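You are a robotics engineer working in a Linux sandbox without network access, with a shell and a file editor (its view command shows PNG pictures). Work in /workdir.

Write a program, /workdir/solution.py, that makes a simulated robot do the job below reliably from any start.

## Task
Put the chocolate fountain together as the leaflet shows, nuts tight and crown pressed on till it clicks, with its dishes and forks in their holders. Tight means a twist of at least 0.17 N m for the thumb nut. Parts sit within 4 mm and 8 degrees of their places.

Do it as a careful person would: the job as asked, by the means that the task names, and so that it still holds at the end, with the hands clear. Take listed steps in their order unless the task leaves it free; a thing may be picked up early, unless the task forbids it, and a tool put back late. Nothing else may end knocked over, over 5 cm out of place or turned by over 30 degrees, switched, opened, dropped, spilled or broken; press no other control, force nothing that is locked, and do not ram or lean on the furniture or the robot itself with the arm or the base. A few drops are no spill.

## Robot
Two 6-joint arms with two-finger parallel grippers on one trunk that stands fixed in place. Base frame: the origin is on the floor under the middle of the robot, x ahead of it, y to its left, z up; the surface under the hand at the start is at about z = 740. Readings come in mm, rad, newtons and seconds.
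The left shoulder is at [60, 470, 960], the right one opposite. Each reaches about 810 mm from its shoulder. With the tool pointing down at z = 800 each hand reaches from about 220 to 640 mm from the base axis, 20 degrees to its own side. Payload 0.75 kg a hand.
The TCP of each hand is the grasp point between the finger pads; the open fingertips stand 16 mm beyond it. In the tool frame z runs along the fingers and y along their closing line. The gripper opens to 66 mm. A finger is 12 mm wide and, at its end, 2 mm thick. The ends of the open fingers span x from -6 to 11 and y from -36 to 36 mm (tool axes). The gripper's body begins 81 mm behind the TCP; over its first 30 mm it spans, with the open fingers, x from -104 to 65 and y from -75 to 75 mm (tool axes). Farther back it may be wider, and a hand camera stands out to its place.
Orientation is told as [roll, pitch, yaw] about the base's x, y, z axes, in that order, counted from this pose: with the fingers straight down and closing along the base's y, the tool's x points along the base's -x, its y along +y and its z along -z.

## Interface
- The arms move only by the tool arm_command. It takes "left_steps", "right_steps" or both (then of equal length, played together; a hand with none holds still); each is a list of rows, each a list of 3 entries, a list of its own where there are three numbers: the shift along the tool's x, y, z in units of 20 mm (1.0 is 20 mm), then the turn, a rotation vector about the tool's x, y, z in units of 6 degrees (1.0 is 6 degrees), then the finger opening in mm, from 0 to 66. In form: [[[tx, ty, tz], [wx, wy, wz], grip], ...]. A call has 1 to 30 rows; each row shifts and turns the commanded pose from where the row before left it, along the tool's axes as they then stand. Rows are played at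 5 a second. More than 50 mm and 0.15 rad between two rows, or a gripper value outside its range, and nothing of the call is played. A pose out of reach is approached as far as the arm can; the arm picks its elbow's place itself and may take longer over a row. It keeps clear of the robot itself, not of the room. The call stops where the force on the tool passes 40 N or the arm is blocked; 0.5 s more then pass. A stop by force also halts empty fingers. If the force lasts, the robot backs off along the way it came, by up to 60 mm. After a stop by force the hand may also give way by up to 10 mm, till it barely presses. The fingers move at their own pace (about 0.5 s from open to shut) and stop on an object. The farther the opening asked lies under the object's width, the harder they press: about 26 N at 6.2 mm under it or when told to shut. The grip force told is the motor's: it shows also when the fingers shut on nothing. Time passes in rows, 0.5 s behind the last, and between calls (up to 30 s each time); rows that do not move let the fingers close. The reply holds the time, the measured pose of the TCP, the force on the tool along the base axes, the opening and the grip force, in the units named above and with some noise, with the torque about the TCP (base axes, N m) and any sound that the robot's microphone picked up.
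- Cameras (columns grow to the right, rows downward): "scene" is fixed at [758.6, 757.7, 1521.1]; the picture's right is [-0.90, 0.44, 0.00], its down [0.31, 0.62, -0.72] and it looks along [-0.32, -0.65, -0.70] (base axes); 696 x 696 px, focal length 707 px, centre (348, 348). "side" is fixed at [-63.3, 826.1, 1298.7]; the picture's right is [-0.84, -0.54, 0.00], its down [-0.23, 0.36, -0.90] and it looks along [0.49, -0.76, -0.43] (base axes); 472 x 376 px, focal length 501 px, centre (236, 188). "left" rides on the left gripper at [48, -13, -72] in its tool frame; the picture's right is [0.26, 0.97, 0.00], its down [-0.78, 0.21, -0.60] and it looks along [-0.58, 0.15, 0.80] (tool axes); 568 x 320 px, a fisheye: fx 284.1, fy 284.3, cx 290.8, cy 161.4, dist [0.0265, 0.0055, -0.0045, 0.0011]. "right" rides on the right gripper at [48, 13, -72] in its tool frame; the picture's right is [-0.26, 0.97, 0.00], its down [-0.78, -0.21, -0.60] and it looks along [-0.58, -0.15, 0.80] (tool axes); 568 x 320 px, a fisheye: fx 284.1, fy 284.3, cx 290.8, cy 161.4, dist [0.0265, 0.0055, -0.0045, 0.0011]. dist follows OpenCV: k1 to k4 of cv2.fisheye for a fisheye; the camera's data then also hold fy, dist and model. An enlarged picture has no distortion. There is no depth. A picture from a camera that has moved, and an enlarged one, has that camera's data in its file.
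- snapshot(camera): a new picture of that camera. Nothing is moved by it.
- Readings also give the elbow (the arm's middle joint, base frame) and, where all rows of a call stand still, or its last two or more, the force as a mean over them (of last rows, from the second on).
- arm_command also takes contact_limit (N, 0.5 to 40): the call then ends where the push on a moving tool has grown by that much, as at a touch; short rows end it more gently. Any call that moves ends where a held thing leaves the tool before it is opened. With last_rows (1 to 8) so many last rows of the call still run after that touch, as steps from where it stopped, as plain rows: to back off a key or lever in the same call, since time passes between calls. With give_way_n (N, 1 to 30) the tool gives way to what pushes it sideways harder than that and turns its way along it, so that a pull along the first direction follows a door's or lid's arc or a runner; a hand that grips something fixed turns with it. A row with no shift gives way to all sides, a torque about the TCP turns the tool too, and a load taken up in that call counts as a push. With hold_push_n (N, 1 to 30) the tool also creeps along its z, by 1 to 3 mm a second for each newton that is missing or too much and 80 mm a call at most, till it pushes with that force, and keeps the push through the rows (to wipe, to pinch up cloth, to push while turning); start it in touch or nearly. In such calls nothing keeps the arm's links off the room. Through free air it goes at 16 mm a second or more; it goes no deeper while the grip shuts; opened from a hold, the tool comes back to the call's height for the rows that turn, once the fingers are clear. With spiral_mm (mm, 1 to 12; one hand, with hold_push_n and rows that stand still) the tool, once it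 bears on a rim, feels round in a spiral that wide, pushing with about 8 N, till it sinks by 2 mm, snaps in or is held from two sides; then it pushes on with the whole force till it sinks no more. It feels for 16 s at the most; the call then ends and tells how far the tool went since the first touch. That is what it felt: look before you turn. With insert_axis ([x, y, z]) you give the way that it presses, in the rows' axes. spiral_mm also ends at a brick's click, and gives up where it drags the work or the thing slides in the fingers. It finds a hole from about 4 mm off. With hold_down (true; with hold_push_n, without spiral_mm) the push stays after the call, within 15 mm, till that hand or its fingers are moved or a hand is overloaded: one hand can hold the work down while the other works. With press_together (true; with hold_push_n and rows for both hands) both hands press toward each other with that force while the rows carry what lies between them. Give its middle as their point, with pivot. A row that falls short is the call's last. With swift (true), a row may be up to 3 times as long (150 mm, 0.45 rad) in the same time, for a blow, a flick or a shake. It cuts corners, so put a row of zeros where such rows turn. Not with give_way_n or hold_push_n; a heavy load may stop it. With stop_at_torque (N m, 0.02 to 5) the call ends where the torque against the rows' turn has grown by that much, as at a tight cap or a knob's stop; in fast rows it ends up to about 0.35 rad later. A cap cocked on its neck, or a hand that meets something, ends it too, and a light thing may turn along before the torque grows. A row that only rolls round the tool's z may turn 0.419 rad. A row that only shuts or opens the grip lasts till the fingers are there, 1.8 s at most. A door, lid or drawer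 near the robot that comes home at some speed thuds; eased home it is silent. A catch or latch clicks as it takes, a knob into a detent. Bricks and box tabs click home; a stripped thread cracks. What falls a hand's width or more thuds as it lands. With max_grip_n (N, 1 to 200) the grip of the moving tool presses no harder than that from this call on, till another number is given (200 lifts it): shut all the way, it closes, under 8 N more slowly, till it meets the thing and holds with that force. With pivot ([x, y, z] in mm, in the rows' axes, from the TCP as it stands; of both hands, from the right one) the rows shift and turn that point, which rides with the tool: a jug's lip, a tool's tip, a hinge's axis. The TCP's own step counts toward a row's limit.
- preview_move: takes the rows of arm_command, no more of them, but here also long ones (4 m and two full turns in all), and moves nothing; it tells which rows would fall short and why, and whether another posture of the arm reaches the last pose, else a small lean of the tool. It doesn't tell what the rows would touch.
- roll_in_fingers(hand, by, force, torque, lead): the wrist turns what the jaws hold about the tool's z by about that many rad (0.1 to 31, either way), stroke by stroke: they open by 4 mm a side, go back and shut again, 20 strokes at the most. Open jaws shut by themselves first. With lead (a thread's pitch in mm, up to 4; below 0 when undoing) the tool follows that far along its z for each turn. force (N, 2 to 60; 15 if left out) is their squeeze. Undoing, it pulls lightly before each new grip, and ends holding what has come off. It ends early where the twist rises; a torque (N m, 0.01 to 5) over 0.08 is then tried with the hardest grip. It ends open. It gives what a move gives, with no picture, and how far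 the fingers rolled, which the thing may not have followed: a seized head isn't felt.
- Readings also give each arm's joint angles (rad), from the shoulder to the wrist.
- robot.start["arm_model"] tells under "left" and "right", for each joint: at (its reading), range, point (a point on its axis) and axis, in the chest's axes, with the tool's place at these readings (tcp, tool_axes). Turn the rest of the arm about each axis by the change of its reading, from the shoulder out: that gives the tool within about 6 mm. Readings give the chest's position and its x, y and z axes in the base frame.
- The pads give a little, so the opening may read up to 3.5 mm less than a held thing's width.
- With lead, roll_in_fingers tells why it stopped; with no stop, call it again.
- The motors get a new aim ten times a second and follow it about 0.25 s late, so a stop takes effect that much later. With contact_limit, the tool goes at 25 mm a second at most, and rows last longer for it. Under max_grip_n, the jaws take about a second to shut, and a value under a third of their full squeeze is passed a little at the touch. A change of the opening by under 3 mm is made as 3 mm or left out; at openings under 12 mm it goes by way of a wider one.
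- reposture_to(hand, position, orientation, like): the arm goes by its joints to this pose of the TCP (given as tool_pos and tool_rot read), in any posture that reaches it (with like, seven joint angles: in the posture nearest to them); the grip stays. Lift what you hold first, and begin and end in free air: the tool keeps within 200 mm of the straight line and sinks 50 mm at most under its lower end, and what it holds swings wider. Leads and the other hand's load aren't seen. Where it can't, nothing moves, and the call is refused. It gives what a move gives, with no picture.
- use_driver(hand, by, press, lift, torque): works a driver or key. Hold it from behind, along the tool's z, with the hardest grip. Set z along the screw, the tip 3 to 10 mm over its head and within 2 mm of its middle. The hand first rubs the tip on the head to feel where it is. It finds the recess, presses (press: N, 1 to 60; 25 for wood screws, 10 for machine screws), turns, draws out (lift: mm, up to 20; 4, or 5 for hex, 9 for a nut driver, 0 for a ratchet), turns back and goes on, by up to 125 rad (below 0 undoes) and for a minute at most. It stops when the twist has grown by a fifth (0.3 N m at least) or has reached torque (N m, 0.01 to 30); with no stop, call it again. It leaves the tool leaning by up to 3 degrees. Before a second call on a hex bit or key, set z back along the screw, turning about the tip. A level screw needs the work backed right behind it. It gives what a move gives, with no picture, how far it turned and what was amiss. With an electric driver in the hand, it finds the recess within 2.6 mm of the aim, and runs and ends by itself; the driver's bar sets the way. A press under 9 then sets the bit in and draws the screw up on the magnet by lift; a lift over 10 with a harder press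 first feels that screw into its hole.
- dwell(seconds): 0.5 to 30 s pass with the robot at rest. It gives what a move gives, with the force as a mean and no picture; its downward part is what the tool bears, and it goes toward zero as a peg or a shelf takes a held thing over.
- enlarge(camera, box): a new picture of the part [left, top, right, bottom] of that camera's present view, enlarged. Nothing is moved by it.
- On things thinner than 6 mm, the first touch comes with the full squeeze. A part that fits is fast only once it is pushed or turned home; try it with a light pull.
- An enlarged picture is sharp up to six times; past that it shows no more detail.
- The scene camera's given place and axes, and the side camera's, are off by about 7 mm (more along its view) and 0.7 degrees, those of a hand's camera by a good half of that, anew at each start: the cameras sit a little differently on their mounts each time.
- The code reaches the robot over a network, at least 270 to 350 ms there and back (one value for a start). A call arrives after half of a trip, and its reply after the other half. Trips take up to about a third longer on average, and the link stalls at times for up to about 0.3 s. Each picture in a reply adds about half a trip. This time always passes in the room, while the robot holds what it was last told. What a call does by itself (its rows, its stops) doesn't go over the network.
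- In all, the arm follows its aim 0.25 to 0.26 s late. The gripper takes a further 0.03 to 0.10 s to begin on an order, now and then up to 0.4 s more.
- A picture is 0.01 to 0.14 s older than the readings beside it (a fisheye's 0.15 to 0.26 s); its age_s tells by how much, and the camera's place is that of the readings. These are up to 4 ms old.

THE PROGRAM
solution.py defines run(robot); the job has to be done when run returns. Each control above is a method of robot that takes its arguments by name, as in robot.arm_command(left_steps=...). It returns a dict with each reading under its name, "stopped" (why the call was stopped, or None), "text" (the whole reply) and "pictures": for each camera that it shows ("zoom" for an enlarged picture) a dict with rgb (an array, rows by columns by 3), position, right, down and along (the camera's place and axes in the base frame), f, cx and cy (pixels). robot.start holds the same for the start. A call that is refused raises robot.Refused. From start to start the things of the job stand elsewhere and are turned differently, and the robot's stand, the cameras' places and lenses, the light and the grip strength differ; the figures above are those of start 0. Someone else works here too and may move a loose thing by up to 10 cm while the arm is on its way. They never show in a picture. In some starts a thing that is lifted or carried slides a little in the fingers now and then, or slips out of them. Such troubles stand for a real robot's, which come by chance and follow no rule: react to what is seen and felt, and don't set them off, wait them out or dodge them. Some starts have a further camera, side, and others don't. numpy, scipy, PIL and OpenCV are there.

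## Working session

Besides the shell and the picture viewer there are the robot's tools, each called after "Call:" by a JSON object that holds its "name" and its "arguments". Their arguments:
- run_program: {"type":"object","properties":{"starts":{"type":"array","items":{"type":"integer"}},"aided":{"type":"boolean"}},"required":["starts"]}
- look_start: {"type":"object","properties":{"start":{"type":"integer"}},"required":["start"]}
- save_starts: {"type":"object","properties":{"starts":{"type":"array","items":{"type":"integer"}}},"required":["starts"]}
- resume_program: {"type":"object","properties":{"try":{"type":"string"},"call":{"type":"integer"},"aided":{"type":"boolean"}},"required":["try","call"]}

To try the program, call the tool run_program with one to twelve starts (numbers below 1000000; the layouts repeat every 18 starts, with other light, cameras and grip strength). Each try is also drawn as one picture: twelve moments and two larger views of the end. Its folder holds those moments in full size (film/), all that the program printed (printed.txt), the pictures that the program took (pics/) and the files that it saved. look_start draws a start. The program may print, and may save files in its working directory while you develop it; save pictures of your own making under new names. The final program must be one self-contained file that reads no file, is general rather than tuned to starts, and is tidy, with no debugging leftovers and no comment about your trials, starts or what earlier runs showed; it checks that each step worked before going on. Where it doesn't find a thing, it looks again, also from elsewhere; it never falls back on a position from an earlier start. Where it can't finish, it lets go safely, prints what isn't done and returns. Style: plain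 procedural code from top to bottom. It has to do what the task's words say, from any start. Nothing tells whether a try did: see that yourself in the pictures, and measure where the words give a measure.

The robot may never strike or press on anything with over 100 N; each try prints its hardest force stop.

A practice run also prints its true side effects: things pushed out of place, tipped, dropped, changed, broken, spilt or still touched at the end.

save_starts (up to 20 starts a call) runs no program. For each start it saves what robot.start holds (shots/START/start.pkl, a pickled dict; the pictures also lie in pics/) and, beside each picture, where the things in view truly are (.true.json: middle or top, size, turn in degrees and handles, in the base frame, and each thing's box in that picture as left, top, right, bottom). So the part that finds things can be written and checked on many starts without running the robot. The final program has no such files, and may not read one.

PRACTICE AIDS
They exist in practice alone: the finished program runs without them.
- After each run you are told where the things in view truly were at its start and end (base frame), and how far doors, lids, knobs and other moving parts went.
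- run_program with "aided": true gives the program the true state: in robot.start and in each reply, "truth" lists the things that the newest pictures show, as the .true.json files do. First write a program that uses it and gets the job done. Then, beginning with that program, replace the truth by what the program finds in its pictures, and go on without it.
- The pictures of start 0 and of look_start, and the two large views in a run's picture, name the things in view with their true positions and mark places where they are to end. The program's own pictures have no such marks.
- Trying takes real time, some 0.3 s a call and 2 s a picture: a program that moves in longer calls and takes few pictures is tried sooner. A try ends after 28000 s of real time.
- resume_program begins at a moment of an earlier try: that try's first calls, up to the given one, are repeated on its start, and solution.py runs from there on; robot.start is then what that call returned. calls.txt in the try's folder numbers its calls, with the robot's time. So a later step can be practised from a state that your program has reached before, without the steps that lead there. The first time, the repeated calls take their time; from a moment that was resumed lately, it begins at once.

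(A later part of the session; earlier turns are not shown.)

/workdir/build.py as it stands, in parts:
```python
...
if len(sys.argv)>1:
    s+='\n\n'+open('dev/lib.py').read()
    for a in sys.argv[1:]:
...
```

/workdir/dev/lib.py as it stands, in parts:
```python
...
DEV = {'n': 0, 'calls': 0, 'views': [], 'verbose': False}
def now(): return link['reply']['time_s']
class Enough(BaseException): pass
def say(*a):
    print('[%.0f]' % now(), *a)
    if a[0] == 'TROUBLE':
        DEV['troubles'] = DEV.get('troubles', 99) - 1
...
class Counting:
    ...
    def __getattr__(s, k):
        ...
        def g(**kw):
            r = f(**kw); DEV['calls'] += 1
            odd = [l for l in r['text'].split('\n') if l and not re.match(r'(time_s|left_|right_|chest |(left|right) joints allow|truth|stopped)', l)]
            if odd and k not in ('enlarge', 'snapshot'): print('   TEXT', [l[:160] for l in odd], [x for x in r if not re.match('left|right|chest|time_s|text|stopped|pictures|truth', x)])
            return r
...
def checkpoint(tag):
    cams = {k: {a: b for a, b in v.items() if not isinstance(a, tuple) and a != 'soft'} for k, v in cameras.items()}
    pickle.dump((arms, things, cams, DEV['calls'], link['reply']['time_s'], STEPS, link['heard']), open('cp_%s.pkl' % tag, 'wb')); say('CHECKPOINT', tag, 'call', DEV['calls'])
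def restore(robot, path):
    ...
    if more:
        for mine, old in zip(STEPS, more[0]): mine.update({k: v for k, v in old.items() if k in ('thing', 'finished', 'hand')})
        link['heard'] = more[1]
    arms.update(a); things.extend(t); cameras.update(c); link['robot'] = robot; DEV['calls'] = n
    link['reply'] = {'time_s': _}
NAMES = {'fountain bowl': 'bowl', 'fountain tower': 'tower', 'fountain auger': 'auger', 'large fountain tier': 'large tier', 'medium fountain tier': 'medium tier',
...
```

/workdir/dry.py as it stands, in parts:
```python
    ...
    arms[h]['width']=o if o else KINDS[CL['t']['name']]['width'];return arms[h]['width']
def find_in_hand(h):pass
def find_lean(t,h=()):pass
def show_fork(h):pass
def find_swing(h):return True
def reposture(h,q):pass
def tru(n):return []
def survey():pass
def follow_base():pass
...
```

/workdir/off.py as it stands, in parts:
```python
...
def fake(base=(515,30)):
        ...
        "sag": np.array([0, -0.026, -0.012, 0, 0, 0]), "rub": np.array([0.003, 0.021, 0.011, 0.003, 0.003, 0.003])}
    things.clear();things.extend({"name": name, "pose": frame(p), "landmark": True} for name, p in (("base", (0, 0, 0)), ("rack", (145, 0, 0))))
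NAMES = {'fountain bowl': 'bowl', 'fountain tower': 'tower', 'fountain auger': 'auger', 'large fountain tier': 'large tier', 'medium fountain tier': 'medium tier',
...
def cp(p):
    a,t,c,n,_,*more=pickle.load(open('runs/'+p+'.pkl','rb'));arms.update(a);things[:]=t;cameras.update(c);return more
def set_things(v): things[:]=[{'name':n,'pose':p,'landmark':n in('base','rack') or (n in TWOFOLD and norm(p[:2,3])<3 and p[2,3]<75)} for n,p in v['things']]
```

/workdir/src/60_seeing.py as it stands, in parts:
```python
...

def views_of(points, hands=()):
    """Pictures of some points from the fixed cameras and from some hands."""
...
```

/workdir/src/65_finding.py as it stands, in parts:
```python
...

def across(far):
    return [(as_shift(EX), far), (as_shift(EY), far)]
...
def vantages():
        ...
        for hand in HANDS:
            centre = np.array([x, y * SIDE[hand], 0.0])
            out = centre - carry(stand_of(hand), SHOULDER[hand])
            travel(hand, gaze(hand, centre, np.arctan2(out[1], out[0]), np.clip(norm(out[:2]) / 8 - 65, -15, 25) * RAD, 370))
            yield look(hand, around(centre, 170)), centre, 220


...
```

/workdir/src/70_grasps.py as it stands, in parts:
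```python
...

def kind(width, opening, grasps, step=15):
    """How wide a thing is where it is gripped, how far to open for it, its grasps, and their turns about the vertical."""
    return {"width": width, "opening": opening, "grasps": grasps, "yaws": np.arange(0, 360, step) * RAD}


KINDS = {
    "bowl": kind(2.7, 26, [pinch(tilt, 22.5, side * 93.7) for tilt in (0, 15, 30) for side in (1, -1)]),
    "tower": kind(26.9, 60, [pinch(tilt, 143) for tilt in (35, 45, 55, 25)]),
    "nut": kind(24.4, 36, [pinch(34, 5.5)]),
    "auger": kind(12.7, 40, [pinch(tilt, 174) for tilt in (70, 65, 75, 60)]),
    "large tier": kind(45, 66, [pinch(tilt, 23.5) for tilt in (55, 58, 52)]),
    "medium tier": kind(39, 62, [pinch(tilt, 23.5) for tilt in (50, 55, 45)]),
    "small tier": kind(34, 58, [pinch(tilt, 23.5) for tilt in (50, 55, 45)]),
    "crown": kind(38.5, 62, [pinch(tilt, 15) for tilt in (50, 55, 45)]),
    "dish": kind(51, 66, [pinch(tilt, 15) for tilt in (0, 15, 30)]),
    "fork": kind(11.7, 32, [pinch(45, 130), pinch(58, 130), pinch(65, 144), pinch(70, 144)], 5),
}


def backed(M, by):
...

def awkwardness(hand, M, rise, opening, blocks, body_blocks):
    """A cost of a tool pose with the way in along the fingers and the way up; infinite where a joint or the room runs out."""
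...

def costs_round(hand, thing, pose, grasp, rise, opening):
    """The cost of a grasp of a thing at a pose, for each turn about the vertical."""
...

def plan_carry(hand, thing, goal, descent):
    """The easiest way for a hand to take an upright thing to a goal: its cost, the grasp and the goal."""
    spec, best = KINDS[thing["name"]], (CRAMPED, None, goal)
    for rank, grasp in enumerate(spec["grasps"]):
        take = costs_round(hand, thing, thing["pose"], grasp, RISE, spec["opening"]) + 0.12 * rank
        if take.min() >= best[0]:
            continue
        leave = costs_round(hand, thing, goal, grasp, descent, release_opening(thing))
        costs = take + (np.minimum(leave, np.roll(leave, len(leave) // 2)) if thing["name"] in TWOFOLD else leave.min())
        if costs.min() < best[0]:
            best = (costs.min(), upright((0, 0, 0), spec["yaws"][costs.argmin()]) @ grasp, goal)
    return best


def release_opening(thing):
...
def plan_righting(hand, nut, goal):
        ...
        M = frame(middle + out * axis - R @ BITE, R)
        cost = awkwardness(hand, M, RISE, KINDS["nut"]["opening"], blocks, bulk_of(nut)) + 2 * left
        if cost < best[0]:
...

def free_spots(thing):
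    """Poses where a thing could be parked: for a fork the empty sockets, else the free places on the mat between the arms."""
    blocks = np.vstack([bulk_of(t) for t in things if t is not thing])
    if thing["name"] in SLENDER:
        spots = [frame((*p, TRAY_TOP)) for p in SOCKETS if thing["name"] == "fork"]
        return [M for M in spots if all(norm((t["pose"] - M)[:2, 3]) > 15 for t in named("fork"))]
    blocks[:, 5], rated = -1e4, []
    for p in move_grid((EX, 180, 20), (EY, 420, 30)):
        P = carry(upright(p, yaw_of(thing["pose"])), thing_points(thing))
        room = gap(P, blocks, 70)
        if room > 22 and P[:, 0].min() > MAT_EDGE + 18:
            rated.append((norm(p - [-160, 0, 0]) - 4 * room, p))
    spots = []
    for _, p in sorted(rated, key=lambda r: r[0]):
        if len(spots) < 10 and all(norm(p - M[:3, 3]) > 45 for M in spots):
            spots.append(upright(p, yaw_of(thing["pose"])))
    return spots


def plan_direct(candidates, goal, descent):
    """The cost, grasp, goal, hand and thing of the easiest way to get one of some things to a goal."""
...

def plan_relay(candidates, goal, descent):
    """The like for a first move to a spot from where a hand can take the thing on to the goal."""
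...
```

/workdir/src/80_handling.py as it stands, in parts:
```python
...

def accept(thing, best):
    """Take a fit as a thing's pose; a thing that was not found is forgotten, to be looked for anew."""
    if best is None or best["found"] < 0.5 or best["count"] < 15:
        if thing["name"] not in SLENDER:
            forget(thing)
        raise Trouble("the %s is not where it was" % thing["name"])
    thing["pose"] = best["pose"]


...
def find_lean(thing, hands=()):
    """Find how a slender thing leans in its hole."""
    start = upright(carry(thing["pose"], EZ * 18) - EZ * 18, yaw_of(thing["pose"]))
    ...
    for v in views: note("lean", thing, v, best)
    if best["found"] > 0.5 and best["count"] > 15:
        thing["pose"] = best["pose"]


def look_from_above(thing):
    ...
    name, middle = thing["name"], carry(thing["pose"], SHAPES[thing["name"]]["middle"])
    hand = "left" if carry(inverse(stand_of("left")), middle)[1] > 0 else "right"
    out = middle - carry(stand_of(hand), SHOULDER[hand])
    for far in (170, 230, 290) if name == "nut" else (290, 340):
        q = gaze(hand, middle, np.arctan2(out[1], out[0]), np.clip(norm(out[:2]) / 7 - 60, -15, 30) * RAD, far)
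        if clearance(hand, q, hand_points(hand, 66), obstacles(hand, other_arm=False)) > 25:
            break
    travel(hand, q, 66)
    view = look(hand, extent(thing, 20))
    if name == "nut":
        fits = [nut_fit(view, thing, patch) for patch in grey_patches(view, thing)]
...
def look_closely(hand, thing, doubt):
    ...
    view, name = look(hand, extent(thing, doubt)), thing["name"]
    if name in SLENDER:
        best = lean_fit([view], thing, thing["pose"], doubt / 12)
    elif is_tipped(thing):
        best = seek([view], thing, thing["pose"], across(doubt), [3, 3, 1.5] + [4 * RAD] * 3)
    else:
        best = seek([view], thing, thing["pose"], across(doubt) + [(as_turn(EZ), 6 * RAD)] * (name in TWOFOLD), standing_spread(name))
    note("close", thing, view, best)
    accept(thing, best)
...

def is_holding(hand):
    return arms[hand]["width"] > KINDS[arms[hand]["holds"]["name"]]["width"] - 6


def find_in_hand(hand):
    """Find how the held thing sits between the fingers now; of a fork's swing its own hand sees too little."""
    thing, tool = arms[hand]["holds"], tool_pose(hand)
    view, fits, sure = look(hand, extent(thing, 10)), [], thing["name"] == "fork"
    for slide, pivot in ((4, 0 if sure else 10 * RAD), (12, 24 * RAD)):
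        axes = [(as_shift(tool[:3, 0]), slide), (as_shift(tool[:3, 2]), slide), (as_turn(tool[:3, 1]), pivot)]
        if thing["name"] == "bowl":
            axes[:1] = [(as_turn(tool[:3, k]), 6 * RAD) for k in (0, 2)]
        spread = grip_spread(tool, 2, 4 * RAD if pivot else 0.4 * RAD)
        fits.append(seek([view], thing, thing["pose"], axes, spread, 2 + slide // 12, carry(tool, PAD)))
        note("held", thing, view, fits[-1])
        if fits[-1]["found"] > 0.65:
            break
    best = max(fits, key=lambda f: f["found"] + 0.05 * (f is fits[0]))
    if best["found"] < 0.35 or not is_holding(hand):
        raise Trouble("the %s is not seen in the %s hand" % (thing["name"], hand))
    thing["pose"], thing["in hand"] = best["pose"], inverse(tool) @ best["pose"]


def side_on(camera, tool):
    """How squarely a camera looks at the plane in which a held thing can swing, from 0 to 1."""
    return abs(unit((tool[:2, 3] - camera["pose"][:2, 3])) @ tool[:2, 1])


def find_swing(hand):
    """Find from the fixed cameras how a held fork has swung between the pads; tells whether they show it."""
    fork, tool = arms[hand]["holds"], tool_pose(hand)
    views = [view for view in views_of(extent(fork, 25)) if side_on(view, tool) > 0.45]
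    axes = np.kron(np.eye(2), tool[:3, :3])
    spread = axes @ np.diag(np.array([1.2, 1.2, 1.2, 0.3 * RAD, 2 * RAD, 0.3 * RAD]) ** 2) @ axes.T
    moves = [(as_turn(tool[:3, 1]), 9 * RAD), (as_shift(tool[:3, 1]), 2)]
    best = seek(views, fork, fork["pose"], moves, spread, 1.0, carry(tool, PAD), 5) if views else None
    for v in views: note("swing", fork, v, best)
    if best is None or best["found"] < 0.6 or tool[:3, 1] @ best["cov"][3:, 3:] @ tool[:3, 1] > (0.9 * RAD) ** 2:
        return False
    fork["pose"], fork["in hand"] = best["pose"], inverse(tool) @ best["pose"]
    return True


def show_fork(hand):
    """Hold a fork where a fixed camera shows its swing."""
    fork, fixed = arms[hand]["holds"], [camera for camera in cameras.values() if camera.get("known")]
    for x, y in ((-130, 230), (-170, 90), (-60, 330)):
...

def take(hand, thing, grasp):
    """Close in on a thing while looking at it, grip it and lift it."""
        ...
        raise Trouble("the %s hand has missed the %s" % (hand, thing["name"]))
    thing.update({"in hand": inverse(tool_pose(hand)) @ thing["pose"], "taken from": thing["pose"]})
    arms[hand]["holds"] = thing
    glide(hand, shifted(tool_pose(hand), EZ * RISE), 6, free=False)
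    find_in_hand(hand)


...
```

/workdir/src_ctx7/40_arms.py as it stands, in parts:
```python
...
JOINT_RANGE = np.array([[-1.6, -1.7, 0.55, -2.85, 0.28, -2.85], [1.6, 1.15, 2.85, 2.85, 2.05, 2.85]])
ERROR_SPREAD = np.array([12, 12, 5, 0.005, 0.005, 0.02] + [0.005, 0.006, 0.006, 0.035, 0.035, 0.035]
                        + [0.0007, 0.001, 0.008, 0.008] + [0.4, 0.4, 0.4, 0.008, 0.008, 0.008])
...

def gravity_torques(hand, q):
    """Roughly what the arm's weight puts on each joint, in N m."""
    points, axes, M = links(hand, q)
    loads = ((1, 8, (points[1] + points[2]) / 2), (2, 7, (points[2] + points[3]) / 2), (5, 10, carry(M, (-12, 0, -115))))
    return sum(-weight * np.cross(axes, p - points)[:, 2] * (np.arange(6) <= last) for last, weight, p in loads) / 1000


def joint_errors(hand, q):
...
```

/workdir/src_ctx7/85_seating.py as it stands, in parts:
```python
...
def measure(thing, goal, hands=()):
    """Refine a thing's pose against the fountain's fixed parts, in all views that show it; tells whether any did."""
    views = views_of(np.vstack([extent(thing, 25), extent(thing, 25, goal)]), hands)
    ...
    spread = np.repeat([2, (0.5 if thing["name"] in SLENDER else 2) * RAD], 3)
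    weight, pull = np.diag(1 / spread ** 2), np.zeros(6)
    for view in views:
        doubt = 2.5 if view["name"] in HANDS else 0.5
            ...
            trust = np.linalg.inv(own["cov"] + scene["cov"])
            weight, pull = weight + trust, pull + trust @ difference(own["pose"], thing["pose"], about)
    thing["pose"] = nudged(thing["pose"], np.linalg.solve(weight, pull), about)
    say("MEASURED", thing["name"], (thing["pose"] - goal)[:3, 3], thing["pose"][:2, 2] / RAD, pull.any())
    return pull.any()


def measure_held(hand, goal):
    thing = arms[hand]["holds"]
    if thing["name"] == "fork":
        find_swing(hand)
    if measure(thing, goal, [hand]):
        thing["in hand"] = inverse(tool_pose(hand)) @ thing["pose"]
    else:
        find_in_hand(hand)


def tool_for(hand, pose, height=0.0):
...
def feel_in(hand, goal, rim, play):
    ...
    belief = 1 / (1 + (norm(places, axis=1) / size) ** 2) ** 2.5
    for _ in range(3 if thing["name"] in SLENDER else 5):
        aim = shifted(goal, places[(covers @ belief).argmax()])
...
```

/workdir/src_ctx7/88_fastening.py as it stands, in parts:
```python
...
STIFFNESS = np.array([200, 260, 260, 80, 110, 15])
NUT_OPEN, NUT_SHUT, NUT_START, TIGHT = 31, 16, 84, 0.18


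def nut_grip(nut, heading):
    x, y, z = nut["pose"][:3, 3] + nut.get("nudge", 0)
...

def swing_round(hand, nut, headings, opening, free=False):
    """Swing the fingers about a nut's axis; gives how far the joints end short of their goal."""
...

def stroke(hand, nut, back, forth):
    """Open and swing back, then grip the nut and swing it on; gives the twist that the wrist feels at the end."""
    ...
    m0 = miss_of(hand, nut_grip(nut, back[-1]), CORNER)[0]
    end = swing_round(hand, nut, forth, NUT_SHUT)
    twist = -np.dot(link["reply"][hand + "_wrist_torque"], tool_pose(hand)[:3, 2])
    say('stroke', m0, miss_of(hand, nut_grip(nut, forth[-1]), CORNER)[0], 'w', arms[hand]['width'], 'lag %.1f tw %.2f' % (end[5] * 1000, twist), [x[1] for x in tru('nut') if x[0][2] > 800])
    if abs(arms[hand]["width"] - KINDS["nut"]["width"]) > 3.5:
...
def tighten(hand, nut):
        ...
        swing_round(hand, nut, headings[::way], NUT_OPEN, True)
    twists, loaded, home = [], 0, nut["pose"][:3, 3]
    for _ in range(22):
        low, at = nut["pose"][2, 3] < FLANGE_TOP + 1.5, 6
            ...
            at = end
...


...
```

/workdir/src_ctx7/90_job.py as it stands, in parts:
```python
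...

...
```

```bash
cd /workdir && cat > e2.py <<'E'
from ed import *
# grasps
sub('70','''def kind(width, opening, grasps, step=15):
    """How wide a thing is where it is gripped, how far to open for it, its grasps, and their turns about the vertical."""
    return {"width": width, "opening": opening, "grasps": grasps, "yaws": np.arange(0, 360, step) * RAD}
''','''def kind(width, opening, low, tilts, spare_tilts, asides=(0,), step=15):
    """A thing's width where it is gripped, how far to open, its usual and its spare grasps, and their turns about its axis."""
    usual, spare = ([pinch(*grasp) for grasp in itertools.product(some, low, asides)] for some in (tilts, spare_tilts))
    return {"width": width, "opening": opening, "grasps": usual, "spare": spare, "yaws": np.arange(0, 360, step) * RAD}
''')
s=open('src/70_grasps.py').read();a=s.index('KINDS = {');b=s.index('}\n',a)+2
s=s[:a]+'''KINDS = {
    "bowl": kind(2.7, 26, [22.5], (0, 15, 30), (-15, 45), (93.7, -93.7)),
    "tower": kind(26.9, 60, [143], (35, 45, 55, 25), (65, 75)),
    "nut": kind(24.4, 36, [5.5], [34], (20, 5)),
    "auger": kind(12.7, 40, [174], (70, 65, 75, 60), (50, 85)),
    "large tier": kind(45, 66, [23.5], (55, 58, 52), (35, 15)),
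    "medium tier": kind(39, 62, [23.5], (50, 55, 45), (30, 10)),
    "small tier": kind(34, 58, [23.5], (50, 55, 45), (30, 10)),
    "crown": kind(38.5, 62, [15], (50, 55, 45), (60, 70, 25)),
    "dish": kind(51, 66, [15], (0, 15, 30), (45, 55)),
    "fork": dict(kind(11.7, 32, [130], (45, 58), (70, 82), step=5)),
}
KINDS["fork"]["grasps"] += [pinch(65, 144), pinch(70, 144)]
'''+s[b:]
s=s.replace('dict(kind(11.7, 32, [130], (45, 58), (70, 82), step=5))','kind(11.7, 32, [130], (45, 58), (70, 82), step=5)')
open('src/70_grasps.py','w').write(s)
func('70','awkwardness','''
def awkwardness(hand, M, rise, opening, blocks):
    """A cost of a tool pose with the way in along the fingers and the way up; infinite where a joint or the room runs out."""
    if M[2, 2] > 0.1:
        return np.inf
    poses = [M, backed(M, STAND_OFF / 2), backed(M, STAND_OFF), shifted(M, EZ * rise / 2), shifted(M, EZ * rise)]
    angles = [angles_for(hand, pose) for pose in poses]
    margin = min(within_range(q) for q in angles)
    if margin < -0.06:
        return np.inf
    points = hand_points(hand, opening)
    space = min(clearance(hand, q, points, blocks) for q in angles)
    if space < -1.5:
        return np.inf
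    cost = 3 * np.exp(-margin / 0.15) + 4 * np.exp(-space / 8) + 0.25 * abs(angles[0][3]) + 0.15 * abs(angles[0][5])
    return cost + CRAMPED * (margin < 0 or space < 1.5)
''')
func('70','costs_round','''
def costs_round(hand, thing, pose, grasp, rise, opening, axis=EZ):
    """The cost of a grasp of a thing at a pose, for each turn about an axis through its middle."""
    blocks, middle = obstacles(hand, [thing], other_arm=False), carry(pose, SHAPES[thing["name"]]["middle"])
    poses = [turned(pose @ grasp, axis * yaw, middle) for yaw in KINDS[thing["name"]]["yaws"]]
    return np.array([awkwardness(hand, M, rise, opening, blocks) for M in poses])


def has_fallen(thing):
    """Whether a thing is tipped or has come to rest on top of something."""
    return is_tipped(thing) or thing["pose"][2, 3] > (TRAY_TOP if thing["name"] == "fork" else 0) + 5


def grasps_for(thing):
    """A thing's usual grasps; for a fallen one also spare, shallower and rolled-over ones, counted from its lowest side."""
    spec, R = KINDS[thing["name"]], thing["pose"][:3, :3]
    if not has_fallen(thing):
        return spec["grasps"]
    lowest = upright((0, 0, 0), np.arctan2(-R[2, 1], -R[2, 0]))
    rolls = [np.eye(4)] + [turned(np.eye(4), EZ * np.pi, PAD)] * (SHAPES[thing["name"]]["middle"][2] > 50)
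    return [lowest @ backed(grasp, by) @ roll for by in (0, 5) for roll in rolls for grasp in spec["grasps"] + spec["spare"]]
''')
func('70','plan_carry','''
def plan_carry(hand, thing, goal, descent):
    """The easiest way for a hand to take a thing to a goal: its cost, the grasp and the goal."""
    spec, best = KINDS[thing["name"]], (CRAMPED, None, goal)
    for rank, grasp in enumerate(grasps_for(thing)):
        take = costs_round(hand, thing, thing["pose"], grasp, RISE, spec["opening"], thing["pose"][:3, 2]) + 0.12 * rank
        if take.min() >= best[0]:
            continue
        leave = costs_round(hand, thing, goal, grasp, descent, release_opening(thing))
        costs = take + (np.minimum(leave, np.roll(leave, len(leave) // 2)) if thing["name"] in TWOFOLD else leave.min())
        if costs.min() < best[0]:
            best = (costs.min(), upright((0, 0, 0), spec["yaws"][costs.argmin()]) @ grasp, goal)
    return best
''')
sub('70','KINDS["nut"]["opening"], blocks, bulk_of(nut))','KINDS["nut"]["opening"], blocks)')
func('70','free_spots','''
def free_spots(thing):
    """Poses where a thing could be parked: empty holes for a slender one, else free places on the mat, first between the arms."""
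    name = thing["name"]
    if name in SLENDER:
        return empty_holes(name, thing)
    blocks, rated = np.vstack([bulk_of(t) for t in things if t is not thing]), []
    blocks[:, 5] = -1e4
    radius = norm(thing_points(thing)[:, :2], axis=1).max()
    for p in move_grid((EX, 180, 20), (EY, 440, 20)):
        space = min(distances(p[None] + 5 * EZ, blocks).min() - radius, 70)
        if space > 12 and MAT_EDGE + 18 < p[0] - radius and p[0] + radius / 2 < 174 and abs(p[1]) + radius / 2 < 489:
            rated.append((norm(p - [-160, 0, 0]) - 4 * space + 500 * (space < 22), p))
    places = []
    for _, p in sorted(rated, key=lambda r: r[0]):
        if len(places) < 12 and all(norm(p - other) > 45 for other in places):
            places.append(p)
    return [upright(p, yaw_of(thing["pose"]) + yaw * RAD) for p in places for yaw in ((0, 60, 120) if name in TWOFOLD else [0])]
''')
func('70','plan_direct','''
def plan_direct(thing, goal, descent):
    """The cost, grasp, goal and hand of the easiest way to get a thing to a goal."""
    if is_tipped(thing) and thing["name"] in TWOFOLD + ("nut",):
        return (CRAMPED,)
    return min([(*plan_carry(hand, thing, goal, descent), hand) for hand in HANDS], key=lambda plan: plan[0])
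''')
func('70','plan_relay','''
def plan_relay(thing, goal, descent):
    """The like for a first move to a spot from where a hand can take the thing on to the goal."""
    plans, righting = [(CRAMPED,)], thing["name"] == "nut" and is_tipped(thing)
    for spot in free_spots(thing):
        if norm((spot - goal)[:3, 3]) < 15 or len(plans) > 4:
            continue
        pose, thing["pose"] = thing["pose"], spot
        onward = plan_direct(thing, goal, descent)[0]
        thing["pose"] = pose
        for hand in HANDS if onward < CRAMPED else ():
            cost, *way = plan_righting(hand, thing, spot) if righting else plan_carry(hand, thing, spot, RISE)
            if cost < CRAMPED:
                plans.append((cost + onward, *way, hand))
    return min(plans, key=lambda plan: plan[0])
''')
sub('65','''def across(far):''','''def empty_holes(name, mover=None):
    """The upright poses of an auger or a fork in those holes that hold no other one."""
    rack = named("rack")[0]["pose"]
    holes = [carry(rack, (*p, 0)) for p in (RACK_HOLES if name == "fork" else [AUGER_HOLE])] + [(*p, TRAY_TOP) for p in SOCKETS if name == "fork"]
    return [frame(p) for p in holes[::-1] if all(norm(t["pose"][:3, 3] - p) > 15 for t in named(name) if t is not mover)]


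def across(far):''')
# handling
func('80','accept','''
def accept(thing, best):
    """Take a fit as a thing's pose; a thing that was not found is forgotten."""
    if best is None or best["found"] < 0.5 or best["count"] < 15:
        forget(thing)
        raise Trouble("the %s is not where it was" % thing["name"])
    thing["pose"] = best["pose"]
''')
sub('80','''    """Find how a slender thing leans in its hole."""''','''    """Find how a slender thing leans in its hole; tells whether it was seen."""''')
sub('80','''    if best["found"] > 0.5 and best["count"] > 15:
        thing["pose"] = best["pose"]
''','''    seen = best["found"] > 0.5 and best["count"] > 15
    if seen:
        thing["pose"] = best["pose"]
    return seen
''')
sub('80','''    hand = "left" if carry(inverse(stand_of("left")), middle)[1] > 0 else "right"
    out = middle - carry(stand_of(hand), SHOULDER[hand])
    for far in (170, 230, 290) if name == "nut" else (290, 340):
        q = gaze(hand, middle, np.arctan2(out[1], out[0]), np.clip(norm(out[:2]) / 7 - 60, -15, 30) * RAD, far)
        if clearance(hand, q, hand_points(hand, 66), obstacles(hand, other_arm=False)) > 25:
            break
    travel(hand, q, 66)
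    view = look(hand, extent(thing, 20))
''','''    view = look(hand_over(middle, 170 if name == "nut" else 290), extent(thing, 20))
''')
sub('60','''def views_of(''','''def hand_over(p, least):
    """Bring the nearer hand's camera over a point, some distance away at least; gives that hand."""
    hand = "left" if carry(inverse(stand_of("left")), p)[1] > 0 else "right"
    out, blocks = p - carry(stand_of(hand), SHOULDER[hand]), obstacles(hand, other_arm=False)
    for far, more in itertools.product(range(least, 520, 50), (0, 15)):
        q = gaze(hand, p, np.arctan2(out[1], out[0]), (np.clip(norm(out[:2]) / 7 - 60, -15, 30) + more) * RAD, far)
        if within_range(q) > -0.05 and clearance(hand, q, hand_points(hand, 66), blocks) > 25:
            travel(hand, q, 66)
            return hand
    raise Trouble("no hand can look at a place")


def views_of(''')
sub('65','''            centre = np.array([x, y * SIDE[hand], 0.0])
            out = centre - carry(stand_of(hand), SHOULDER[hand])
            travel(hand, gaze(hand, centre, np.arctan2(out[1], out[0]), np.clip(norm(out[:2]) / 8 - 65, -15, 25) * RAD, 370))
            yield look(hand, around(centre, 170)), centre, 220
''','''            centre = np.array([x, y * SIDE[hand], 0.0])
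            yield look(hand_over(centre, 370), around(centre, 170)), centre, 220
''')
sub('80','''    if name in SLENDER:
        best = lean_fit([view], thing, thing["pose"], doubt / 12)
    elif is_tipped(thing):
        best = seek([view], thing, thing["pose"], across(doubt), [3, 3, 1.5] + [4 * RAD] * 3)
''','''    if is_tipped(thing):
        best = seek([view], thing, thing["pose"], across(doubt), [3, 3, 1.5] + [(4 if name == "nut" else 1.5) * RAD] * 3)
    elif name in SLENDER:
        best = lean_fit([view], thing, thing["pose"], doubt / 12)
''')
func('80','is_holding','''
def is_holding(hand):
    return arms[hand]["width"] > KINDS[arms[hand]["holds"]["name"]]["width"] - 8
''')
func('80','find_in_hand','''
def find_in_hand(hand):
    """Find how the held thing sits between the fingers now; tells whether it was seen. Of a fork's swing its hand sees too little."""
    thing, tool = arms[hand]["holds"], tool_pose(hand)
    view, fits, name = look(hand, extent(thing, 20)), [], thing["name"]
    for slide, pivot, droop in ((4, 0 if name == "fork" else 10, 6), (12, 24, 16)):
        axes = [(as_shift(tool[:3, 0]), slide), (as_shift(tool[:3, 2]), slide), (as_turn(tool[:3, 1]), pivot * RAD)]
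        if name == "bowl":
            axes[:1] = [(as_turn(tool[:3, 0]), droop * RAD), (as_turn(tool[:3, 2]), 6 * RAD)]
        spread = grip_spread(tool, 2, 4 * RAD if pivot else 0.4 * RAD)
        fits.append(seek([view], thing, thing["pose"], axes, spread, 2 + slide // 12, carry(tool, PAD), 3 + slide // 4))
        note("held", thing, view, fits[-1])
        if fits[-1]["found"] > 0.65:
            break
    best = max(fits, key=lambda f: f["found"] + 0.05 * (f is fits[0]))
    seen = best["found"] > 0.4
    if not is_holding(hand) or name == "bowl" and not seen:
        lose(hand)
        raise Trouble("the %s has slipped out of the %s hand" % (name, hand))
    if seen:
        thing["pose"], thing["in hand"] = best["pose"], inverse(tool) @ best["pose"]
    return seen
''')
func('80','find_swing','''
def find_swing(hand):
    """Find from the fixed cameras how a held fork has swung between the pads; tells whether they show it."""
    fork, tool = arms[hand]["holds"], tool_pose(hand)
    views = [view for view in views_of(extent(fork, 35)) if side_on(view, tool) > 0.45]
    axes = np.kron(np.eye(2), tool[:3, :3])
    spread = axes @ np.diag(np.array([1.2, 1.2, 1.2, 0.3 * RAD, 2 * RAD, 0.3 * RAD]) ** 2) @ axes.T
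    for far, off in ((9, 0), (24, 4)) if views else ():
        moves = [(as_turn(tool[:3, 1]), far * RAD), (as_shift(tool[:3, 1]), 2 + off / 2), (as_shift(np.cross(tool[:3, 1], EZ)), off)]
        best = seek(views, fork, fork["pose"], moves, spread, 1.0, carry(tool, PAD), 5)
        for v in views: note("swing", fork, v, best)
        if best["found"] > 0.6:
            if tool[:3, 1] @ best["cov"][3:, 3:] @ tool[:3, 1] < (0.9 * RAD) ** 2:
                fork["pose"], fork["in hand"] = best["pose"], inverse(tool) @ best["pose"]
                return True
            break
    return False
''')
sub('80','''    glide(hand, shifted(tool_pose(hand), EZ * RISE), 6, free=False)
    find_in_hand(hand)
''','''    lift(hand)
    find_in_hand(hand)
''')
sub('80','''def take(hand''','''def lift(hand):
    """Raise the held thing; one that leans in a hole is stood upright first, since it would jam."""
    thing, start = arms[hand]["holds"], tool_pose(hand)
    M = start
    if thing["name"] in SLENDER and not is_tipped(thing):
        M = shifted(turned(M, swing(thing["pose"][:3, 2], EZ), carry(thing["pose"], EZ * 18)), EZ)
        glide(hand, M, 4, free=False)
    glide(hand, shifted(M, EZ * RISE), 6, free=False)
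    if tool_pose(hand)[2, 3] < start[2, 3] + RISE / 2:
        glide(hand, start, 6, free=False)
        let_go(hand)
        raise Trouble("the %s does not come up" % thing["name"])


def take(hand''')
sub('80','''    thing.update({"in hand": inverse(tool_pose(hand)) @ thing["pose"], "taken from": thing["pose"]})
''','''    thing["in hand"] = inverse(tool_pose(hand)) @ thing["pose"]
''')
# seating
sub('85','''    weight, pull = np.diag(1 / spread ** 2), np.zeros(6)
''','''    weight, pull, votes = np.diag(1 / spread ** 2), np.zeros(6), []
''')
sub('85','''            weight, pull = weight + trust, pull + trust @ difference(own["pose"], thing["pose"], about)
''','''            weight, pull = weight + trust, pull + trust @ difference(own["pose"], thing["pose"], about)
            votes.append(1 if view["name"] in HANDS else 3)
        elif own["found"] < 0.25 and own["count"] > 30 and thing["name"] == "fork":
            votes.append(-1)
''')
sub('85','''thing["pose"][:2, 2] / RAD, pull.any())
    return pull.any()''','''thing["pose"][:2, 2] / RAD, votes)
    return sum(votes) > 0''')
sub('85','in all views that show it; tells whether any did."""','in all views that show it; tells whether they bear it out."""')
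func('85','measure_held','''
def measure_held(hand, goal):
    thing = arms[hand]["holds"]
    if thing["name"] == "fork":
        find_swing(hand)
    seen = measure(thing, goal, [hand])
    if seen:
        thing["in hand"] = inverse(tool_pose(hand)) @ thing["pose"]
    return seen or find_in_hand(hand) and measure(thing, goal, [hand])
''')
sub('85','for _ in range(3 if thing["name"] in SLENDER else 5):','for _ in range({"fork": 2, "auger": 3}.get(thing["name"], 5)):')
sub('85','''                measure_held(hand, goal)
                if is_seated(thing, goal):''','''                if measure_held(hand, goal) and is_seated(thing, goal):''')
# nuts
func('88','nut_grip','''
def nut_grip(nut, heading, nudge=0):
    x, y, z = nut["pose"][:3, 3] + nudge
    return upright((x, y, 0), heading * RAD) @ pinch(34, max(z + 5, 85))
''')
func('88','swing_round','''
def swing_round(hand, nut, headings, opening, free=False, nudge=0):
    """Swing the fingers about a nut's axis, more and more off it by a nudge; gives how far the joints end short of their goal."""
    path = [angles_for(hand, nut_grip(nut, heading, nudge * min(k / 3, 1))) for k, heading in enumerate(headings[1:])]
    follow(hand, path, opening, free, rest=False)
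    return path[-1] - arms[hand]["q"]
''')
sub('88','def stroke(hand, nut, back, forth):','def stroke(hand, nut, back, forth, nudge):')
sub('88','end = swing_round(hand, nut, forth, NUT_SHUT)','end = swing_round(hand, nut, forth, NUT_SHUT, nudge=nudge)')
sub('88',"[x[1] for x in tru('nut') if x[0][2] > 800])","'g', link['reply'][hand + '_grip_force'], [x[1] for x in tru('nut') if x[0][2] > 800])")
s=open('src/88_fastening.py').read();a=s.index('    twists, loaded, home');b=s.index('    raise Trouble("the %s nut does not run')
s=s[:a]+'''    twists, loaded, home = [], 0, nut["pose"][:3, 3]
    idle = nut.setdefault("idle twists", [0.0])
    for _ in range(24):
        height, at = nut["pose"][2, 3] - FLANGE_TOP, 6
        nudge = np.clip(0.5 * (home - nut["pose"][:3, 3]), -3, 3) * [1, 1, 0]
        short = height < 1.2 or loaded > 0
        for start, end in [(0, 3), (1, 4), (2, 5), (3, 6)] if short else [(0, 6)] * 6:
            twist, at = stroke(hand, nut, headings[start:at + 1][::-1], headings[start:end + 1], nudge * (not short)), end
            twists.append(twist - np.mean(idle))
            if height > 3.5:
                idle.append(twist)
            elif not short and sum(twists[-2:]) > 0.24:
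                break
        grip_at(hand, NUT_OPEN)
        find_on_stud(hand, nut)
        loaded = loaded + 1 if height <= 3.5 and np.mean(twists[-4 if short else -2:]) > 0.08 else 0
        tight = loaded >= 3 and sorted(twists[-8:])[-2] / np.cos(34 * RAD) > TIGHT
        if tight or loaded >= 7:
            glide(hand, backed(tool_pose(hand), STAND_OFF), 8)
            return tight
'''+s[b:]
s=s.replace('31, 16, 84, 0.18','31, 16, 84, 0.2')
open('src/88_fastening.py','w').write(s)
# job
func('90','candidates_for','''
def plan_for(thing, goal, descent):
    """The cost, grasp, place and hand of a thing's next move, and whether it leads straight to the goal."""
    plan = plan_direct(thing, goal, descent)
    return (*plan, True) if plan[0] < CRAMPED else (*plan_relay(thing, goal, descent), False)


def choose(step):
    """The thing to go to a step's place: the fork that is easiest to bring, else the one that lies farthest to that side."""
    survey(step["name"])
    free = [t for t in named(step["name"]) if not t.get("done")]
    if not free:
        raise Trouble("the %s is not to be found" % step["name"])
    if step["name"] != "fork":
        return max(free, key=lambda t: t["pose"][1, 3] * np.sign(step["at"][1]))
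    goal, fallen = goal_of(step), [t for t in free if has_fallen(t)]
    costs = [plan_direct(t, goal, step["descent"])[0] for t in fallen or free]
    if min(costs) >= CRAMPED:
        costs = [plan_relay(t, goal, step["descent"])[0] for t in fallen or free]
    return (fallen or free)[int(np.argmin(costs))]


def inspect(thing):
    """Find out what matters for the grasp: how a thing leans in its hole, how it is turned, or how a nut lies."""
    name = thing["name"]
    if name in SLENDER and not has_fallen(thing):
        for hand in HANDS:
            park(hand)
        find_lean(thing)
    elif name in TWOFOLD and not is_tipped(thing) or name == "nut" and carry(thing["pose"], SHAPES[name]["middle"])[2] < 16:
        look_from_above(thing)
''')
func('90','put_in_place','''
def put_in_place(step):
    """Fetch a part, by way of a parking spot if no hand can do it at once, and seat it."""
    thing, goal = choose(step), goal_of(step)
    for _ in range(4):
        inspect(thing)
        plan = plan_for(thing, goal, step["descent"])
        if plan[0] >= CRAMPED:
            break
        _, grasp, spot, hand, direct = plan
        say("PLAN", step["name"], hand, "direct" if direct else "relay", "%.1f" % plan[0], thing["pose"][:3, 3], spot[:3, 3])
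        take(hand, thing, grasp)
        if direct:
            link["heard"] = ""
            goal = seat(hand, goal, step["descent"], step["rim"], step["play"])
            let_go(hand)
            if thing["name"] == "fork":
                find_lean(thing, [hand])
            if not measure(thing, goal, [hand]):
                forget(thing)
                raise Trouble("the %s is not seen in its place" % thing["name"])
            if not is_seated(thing, goal):
                raise Trouble("the %s has not stayed in its place" % thing["name"])
            thing.update(done=True, landmark=thing["name"] in TWOFOLD)
            step.update(thing=thing, hand=hand)
            return
        set_down(hand, spot)
    raise Trouble("no hand can bring the %s to its place" % step["name"])
''')
func('90','free_hand','''
def free_hand(hand):
    """After a mishap: put down what a hand still holds, draw it back and park it."""
    arm = arms[hand]
    thing = arm["holds"]
    if thing is not None and not is_holding(hand):
        lose(hand)
    elif thing is not None:
        spots = free_spots(thing)
        costs = [costs_round(hand, thing, spot, inverse(thing["in hand"]), RISE, release_opening(thing)).min() for spot in spots]
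        if min(costs, default=np.inf) == np.inf:
            raise Trouble("there is no place to put the %s down" % thing["name"])
        set_down(hand, spots[int(np.argmin(costs))])
    if clearance(hand, arm["q"], riding_points(hand), obstacles(hand)) < 15:
        grip_at(hand, max(arm["width"] + 7, 33))
        glide(hand, backed(tool_pose(hand), 50), 8)
    park(hand)
''')
sub('65','def survey():','def survey(name=None):')
s=open('dev/lib.py').read()
s=s.replace('''    print('[%.0f]' % now(), *a)
    if a[0] == 'TROUBLE':''','''    print('[%.0f]' % now(), *a, file=LOG, flush=True)
    if a[0] == 'TROUBLE':
        print('[%.0f]' % now(), str(a[1])[:90])
        say('  at', *[(h, arms[h]['q'], tool_pose(h)[:3, 3], force(h), arms[h]['width']) for h in HANDS if h + '_ft_force' in link['reply']])''')
s=s.replace("def now():","LOG = open('log.txt', 'w')\ndef now():")
s=s.replace("truth|stopped)","truth|stopped|stops so far)")
s=s.replace("print('   TEXT', [l[:160] for l in odd], [x for x in r if not re.match('left|right|chest|time_s|text|stopped|pictures|truth', x)])","print('   TEXT', [l[:160] for l in odd], file=LOG)")
s=s.replace("STEPS, link['heard'])","STEPS, link['heard'], room, last_seen)")
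s=s.replace("        link['heard'] = more[1]\n","        link['heard'] = more[1]\n    if len(more) > 2: room.update(more[2]); last_seen.update(more[3])\n")
s=s.replace("('thing', 'finished', 'hand')","('thing', 'finished', 'hand', 'before')")
open('dev/lib.py','w').write(s)
s=open('dry.py').read().replace('def survey():pass','def survey(n):pass').replace('def find_in_hand(h):pass','def find_in_hand(h):return True');open('dry.py','w').write(s)
s=open('off.py').read().replace("    things.clear();","    room['pose']=np.eye(4);things.clear();").replace("cameras.update(c);return more","cameras.update(c);room.update(more[2] if len(more)>2 else {});return more");open('off.py','w').write(s)
E
python3 e2.py && grep -n "room" src/*.py | grep -v '"""' | head -20; (time python3 dry.py "range(0,9)" > o1 2>&1 &) ; time python3 dry.py "range(9,18)" > o2 2>&1; sleep 20; grep -h -E "start|undone|TROUBLE|Error|While" o1 o2
```

```text
src/20_shapes.py:148:    "room": make_shape((0, 0, 0), 0, bulk=[block(0, -100, 0, -20, 0, (194, 489)), block(0, -100, -MAT_THICKNESS, 150, 0, (405, 1500)),
src/45_room.py:3:# ---------------------------------------------------------------- room to move in
src/45_room.py:6:room = {"name": "room", "pose": np.eye(4)}
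src/45_room.py:65:    blocks = [[platform]] + [bulk_of(t) for t in [room] + things if not any(t is s for s in list(skip) + [arms[hand]["holds"]])]
src/60_seeing.py:120:    for item in [room, *cameras.values()] + [t for t in things if t["name"] != "base" and not t.get("done")]:
src/60_seeing.py:140:        room["pose"] = np.eye(4)
Still running in the background as job /tmp/bash_jobs.1000/c0db7752f191 (pid 7351).
```

```bash
cd /workdir && cat > dev/drop.py <<'E'
brief()
def drop_test(step, rng, recs):
    global follow
    name = step['name']
    for h in HANDS: park(h)
    follow_base()
    fixed = [n for n in cameras if n not in HANDS]
    before = [look(n)['id'] for n in fixed]; old = [tuple(x['centre']) for x in DEV['truth']]
    goal = frame(np.array(step['at']) + (EZ * 73 if step['on'] == 'tower' else 0))
    free = [t for t in named(name) if not t.get('done')]
    thing = free[rng.integers(len(free))] if name == 'fork' else max(free, key=lambda t: t['pose'][1, 3] * np.sign(step['at'][1]))
    inspect(thing)
    plan = plan_for(thing, goal, step['descent'])
    if plan[0] >= CRAMPED: return say('no plan', name)
    _, grasp, spot, hand, direct = plan
    say('PLAN', name, hand, direct)
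    take(hand, thing, grasp)
    real = follow
    def cut(h, path, *a, **k):
        if h != hand: return real(h, path, *a, **k)
        n = int(rng.uniform(0, 1) * (len(path) - 3)) + 1
        real(h, path[:n], rest=False, free=False)
        DEV['at'] = thing['pose'].copy(); lose(h)
        real(h, path[n:n + 3], KINDS[name]['opening'], free=False)
        raise Trouble('dropped')
    follow = cut
    try: carry_over(hand, spot, step['descent'] if direct else 55)
    except Trouble as t: say('end', t)
    finally: follow = real
    if arms[hand]['holds'] is not None: return clear_hands()
    clear_hands()
    after = [look(n)['id'] for n in fixed]; T = list(DEV['truth'])
    p = last_seen[name] * [1, 1, 0] + 20 * EZ
    over = look(hand_over(p, 370), around(p, 190))['id']; T += DEV['truth']
    B = np.array([x['centre'] for x in T if x['name'] == 'fountain base'][0]); B[2] = 752
    known = [carry(t['pose'], SHAPES[name]['middle']) for t in named(name)]
    mine = [x for x in T if NAMES.get(x['name']) == name and all(norm(np.array(x['centre']) - B - k) > 14 for k in known + DEV.setdefault('junk', []))]
    rec = dict(name=name, before=before, after=after, over=over, at=DEV['at'], truth=None, last=last_seen[name], arms=pickle.loads(pickle.dumps(arms)))
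    LOOSE[name] = LOOSE.get(name, 9) - 1
    if mine:
        x = mine[0]; c = np.array(x['centre']) - B
        rec['truth'] = dict(x, c=c)
        say('FELL', name, 'from', DEV['at'][:3, 3], 'to', c, 'tilt', x['tilt'], 'yaw', x['yaw'])
        if c[2] > -20:
            P = around(c, SHAPES[name]['size'] + 30)
            rec['close'] = [v['id'] for v in views_of(P, [hand_over(c, 290)])]
            r = SHAPES[name]['size']; j = 'junk%d' % len(recs); DEV['junk'].append(c)
            SHAPES[j] = make_shape((0, 0, 0), 1, bulk=[block(r * (0.3 if x['tilt'] < 10 and name == 'tower' else 0.85), -12, x['foot_top_z'][1] - 752)])
            things.append({'name': j, 'pose': frame(c * [1, 1, 0])})
    else: say('FELL', name, 'from', DEV['at'][:3, 3], 'unseen')
    recs.append(rec)
def main(robot):
    n = int(re.findall(r'\d+', os.getcwd())[-1]); rng = np.random.default_rng(n); recs = []
    get_bearings(robot); survey(); checkpoint('cal')
    order = [[1, 2, 3, 8, 4, 9, 0], [2, 4, 3, 5, 6, 7, 8, 9, 11, 12], [1, 2, 11, 10, 9, 8, 7]][n % 3]
    try:
        for k in [[], [0, 1], [0]][n % 3]:
            for _ in range(3):
                try: work_on(STEPS[k]); break
                except Trouble as t: say('TROUBLE', t); clear_hands()
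        for k in order:
            for _ in range(2):
                try: survey(); drop_test(STEPS[k], rng, recs); break
                except Trouble as t: say('TROUBLE', t); clear_hands()
    finally: pickle.dump(recs, open('recs.pkl', 'wb'))
E
python3 - <<'E'
s=open('/workdir/dev/lib.py').read()
s=s.replace("r = f(**kw); DEV['calls'] += 1","r = f(**kw); DEV['calls'] += 1; DEV['truth'] = r.get('truth', [])")
open('/workdir/dev/lib.py','w').write(s)
E
sleep 240; grep -h -E "start|undone|TROUBLE|Error|While" o1 o2
```

```text
(no output)
```

```bash
cd /workdir && sleep 120; ps aux | grep dry.py | head -3; cat o1 o2 | head -50
```

```text
agent     7525  0.0  0.0   4320  2668 ?        S    13:02   0:00 grep dry.py
start 9
   PLAN bowl left direct 1.7 [ 96. 372.   0.] [ 0.  0. 70.]
   PLAN tower left direct 1.1 [-137.  266.    0.] [ 0.  0. 73.]
   PLAN nut left direct 4.9 [-171.  378.    0.] [ 0. 56. 84.]
   strokes [ -67. -107.]
The left nut is as tight as the fingers can make it, which may be too little.
   PLAN nut left relay 10.0 [-221.  140.   -0.] [-175.5   120.      9.25]
   PLAN nut right direct 4.7 [-180.  120.    0.] [  0. -56.  84.]
   strokes [113.  67.]
The right nut is as tight as the fingers can make it, which may be too little.
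   PLAN auger right direct 3.7 [145. -60.   0.] [ 0.   0.  75.7]
   PLAN large tier right direct 3.3 [  57. -287.    0.] [  0.    0.  117.2]
   PLAN medium tier right direct 2.9 [  20. -470.    0.] [  0.    0.  153.2]
   PLAN small tier right direct 3.2 [-175. -269.    0.] [  0.    0.  189.2]
   PLAN crown left direct 2.6 [-195.   19.    0.] [  0.    0.  233.2]
   PLAN dish left direct 3.5 [-182.  -56.    0.] [  0. 152.  12.]
   PLAN dish right direct 2.9 [ -70. -334.    0.] [   0. -152.   12.]
   PLAN fork right direct 4.0 [143.  -2.   0.] [  64. -124.   12.]
   PLAN fork left direct 2.2 [143. 178.   0.] [ -64. -124.   12.]
   PLAN fork left direct 1.2 [145. 123.   0.] [-64. 124.  12.]
   PLAN fork left direct 2.3 [143.  58.   0.] [ 64. 124.  12.]
 undone [] 96s rows 3261
start 10
   PLAN bowl left direct 1.3 [ 65. 355.   0.] [ 0.  0. 70.]
   PLAN tower left direct 0.7 [-129.  372.    0.] [ 0.  0. 73.]
   PLAN nut left direct 4.4 [-105.  253.    0.] [ 0. 56. 84.]
   strokes [ -67. -113.]
The left nut is as tight as the fingers can make it, which may be too little.
   PLAN nut left relay 9.8 [-219.5    68.     -4.36] [-180.   40.    1.]
   PLAN nut right direct 4.9 [-180.   40.    0.] [  0. -56.  84.]
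   strokes [103.  67.]
The right nut is as tight as the fingers can make it, which may be too little.
   PLAN auger right direct 4.9 [145. -60.   0.] [ 0.   0.  75.7]
   PLAN large tier right direct 3.6 [  80. -310.    0.] [  0.    0.  117.2]
   PLAN medium tier right direct 3.2 [   3. -459.    0.] [  0.    0.  153.2]
   PLAN small tier right direct 3.2 [-170. -305.    0.] [  0.    0.  189.2]
   PLAN crown left direct 2.5 [-133.  193.    0.] [  0.    0.  233.2]
   PLAN dish left direct 2.9 [-181.  -70.    0.] [  0. 152.  12.]
   PLAN dish right direct 3.0 [ -38. -301.    0.] [   0. -152.   12.]
   PLAN fork left relay 2.3 [144. 178.   0.] [ -64. -124.   12.]
   PLAN fork right direct 1.1 [ -64. -124.    9.] [  64. -124.   12.]
   PLAN fork left direct 1.2 [146. 123.   0.] [ -64. -124.   12.]
   PLAN fork left direct 1.6 [144.  58.   0.] [-64. 124.  12.]
   PLAN fork left direct 4.1 [144.  -2.   0.] [ 64. 124.  12.]
 undone [] 214s rows 3378
start 11
   PLAN bowl left direct 1.1 [ 50. 362.   0.] [ 0.  0. 70.]
   PLAN tower left direct 1.0 [-140.  340.    0.] [ 0.  0. 73.]
   PLAN nut left relay 9.6 [-229.  130.    1.] [-175.5   200.      9.25]
   PLAN nut left direct 4.5 [-180.  200.    0.] [ 0. 56. 84.]
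```

```bash
cd /workdir && cat > t35.py <<'E'
exec(open('off.py').read())
import cProfile,pstats
layout(10)
print(len(FINGER_POINTS),len(BODY_POINTS['left']),len(obstacles('left')))
pr=cProfile.Profile();pr.enable()
t=named('fork')[0];t['pose']=frame(t['pose'][:3,3]);t0=time.process_time()
print(plan_direct(t,frame((-64,-124,12)),55)[0],time.process_time()-t0)
pr.disable();pstats.Stats(pr).sort_stats('cumtime').print_stats(14)
E
python3 t35.py | cut -c1-150 | grep -v "^$"
```

```text
754 512 67
1.2019594195235004 3.325509814
         3145724 function calls (3143872 primitive calls) in 5.230 seconds
   Ordered by: cumulative time
   List reduced from 129 to 14 due to restriction <14>
   ncalls  tottime  percall  cumtime  percall filename:lineno(function)
        1    0.000    0.000    5.226    5.226 src/70_grasps.py:135(plan_direct)
        2    0.000    0.000    5.226    2.613 src/70_grasps.py:79(plan_carry)
       11    0.003    0.000    5.225    0.475 src/70_grasps.py:57(costs_round)
      792    0.010    0.000    5.185    0.007 src/70_grasps.py:40(awkwardness)
     3960    0.026    0.000    3.879    0.001 src/40_arms.py:80(angles_for)
     8605    0.032    0.000    3.476    0.000 src/40_arms.py:71(true_angles)
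     8605    0.044    0.000    3.444    0.000 src/40_arms.py:61(joint_errors)
     8605    0.093    0.000    3.197    0.000 src/40_arms.py:54(gravity_torques)
     8605    0.039    0.000    1.932    0.000 {built-in method builtins.sum}
    34420    0.255    0.000    1.893    0.000 src/40_arms.py:58(<genexpr>)
    10660    0.476    0.000    1.390    0.000 src/40_arms.py:17(links)
 2785/933    0.003    0.000    1.258    0.001 {built-in method builtins.min}
      822    0.001    0.000    1.214    0.001 src/70_grasps.py:50(<genexpr>)
```

```bash
cd /workdir && cat > e3.py <<'E'
from ed import *
func('40','gravity_torques','''
def gravity_torques(hand, q):
    """Roughly what the weights of the upper arm, the forearm and the hand put on each joint, in N m."""
    points, axes, M = links(hand, q)
    d = np.array([(points[1] + points[2]) / 2, (points[2] + points[3]) / 2, carry(M, (-12, 0, -115))])[:, None] - points
    return (WEIGHT_BORNE * (axes[:, 1] * d[..., 0] - axes[:, 0] * d[..., 1])).sum(0) / 1000
''')
sub('40','ERROR_SPREAD =','WEIGHT_BORNE = np.array([[8, 8, 0, 0, 0, 0], [7, 7, 7, 0, 0, 0], [10] * 6])\nERROR_SPREAD =')
sub('70','''    angles = [angles_for(hand, pose) for pose in poses]
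    margin = min(within_range(q) for q in angles)
    if margin < -0.06:
        return np.inf
    points = hand_points(hand, opening)
    space = min(clearance(hand, q, points, blocks) for q in angles)
    if space < -1.5:
        return np.inf
''','''    points, angles, margin, space = hand_points(hand, opening), [], np.inf, np.inf
    for pose in poses:
        angles.append(angles_for(hand, pose))
        margin = min(margin, within_range(angles[-1]))
        space = min(space, clearance(hand, angles[-1], points, blocks)) if margin > -0.06 else -np.inf
        if space < -1.5:
            return np.inf
''')
E
python3 e3.py; python3 t35.py | cut -c1-150 | grep -v "^$"
```

```text
754 512 67
1.2019594195235004 1.263200082
         536894 function calls in 1.669 seconds
   Ordered by: cumulative time
   List reduced from 115 to 14 due to restriction <14>
   ncalls  tottime  percall  cumtime  percall filename:lineno(function)
        1    0.000    0.000    1.669    1.669 src/70_grasps.py:134(plan_direct)
        2    0.000    0.000    1.669    0.834 src/70_grasps.py:78(plan_carry)
       11    0.003    0.000    1.669    0.152 src/70_grasps.py:56(costs_round)
      792    0.013    0.000    1.645    0.002 src/70_grasps.py:40(awkwardness)
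      717    0.003    0.000    1.012    0.001 src/45_room.py:92(clearance)
     5612    0.195    0.000    0.579    0.000 src/40_arms.py:18(links)
     1372    0.008    0.000    0.565    0.000 src/40_arms.py:81(angles_for)
     3461    0.011    0.000    0.505    0.000 src/40_arms.py:72(true_angles)
     3461    0.011    0.000    0.494    0.000 src/40_arms.py:62(joint_errors)
     2151    0.043    0.000    0.484    0.000 src/45_room.py:85(gap)
     3461    0.056    0.000    0.421    0.000 src/40_arms.py:55(gravity_torques)
    40037    0.052    0.000    0.379    0.000 src/10_math.py:21(turn)
    40037    0.298    0.000    0.298    0.000 {Rodrigues}
      717    0.002    0.000    0.230    0.000 src/40_arms.py:76(true_pose)
```

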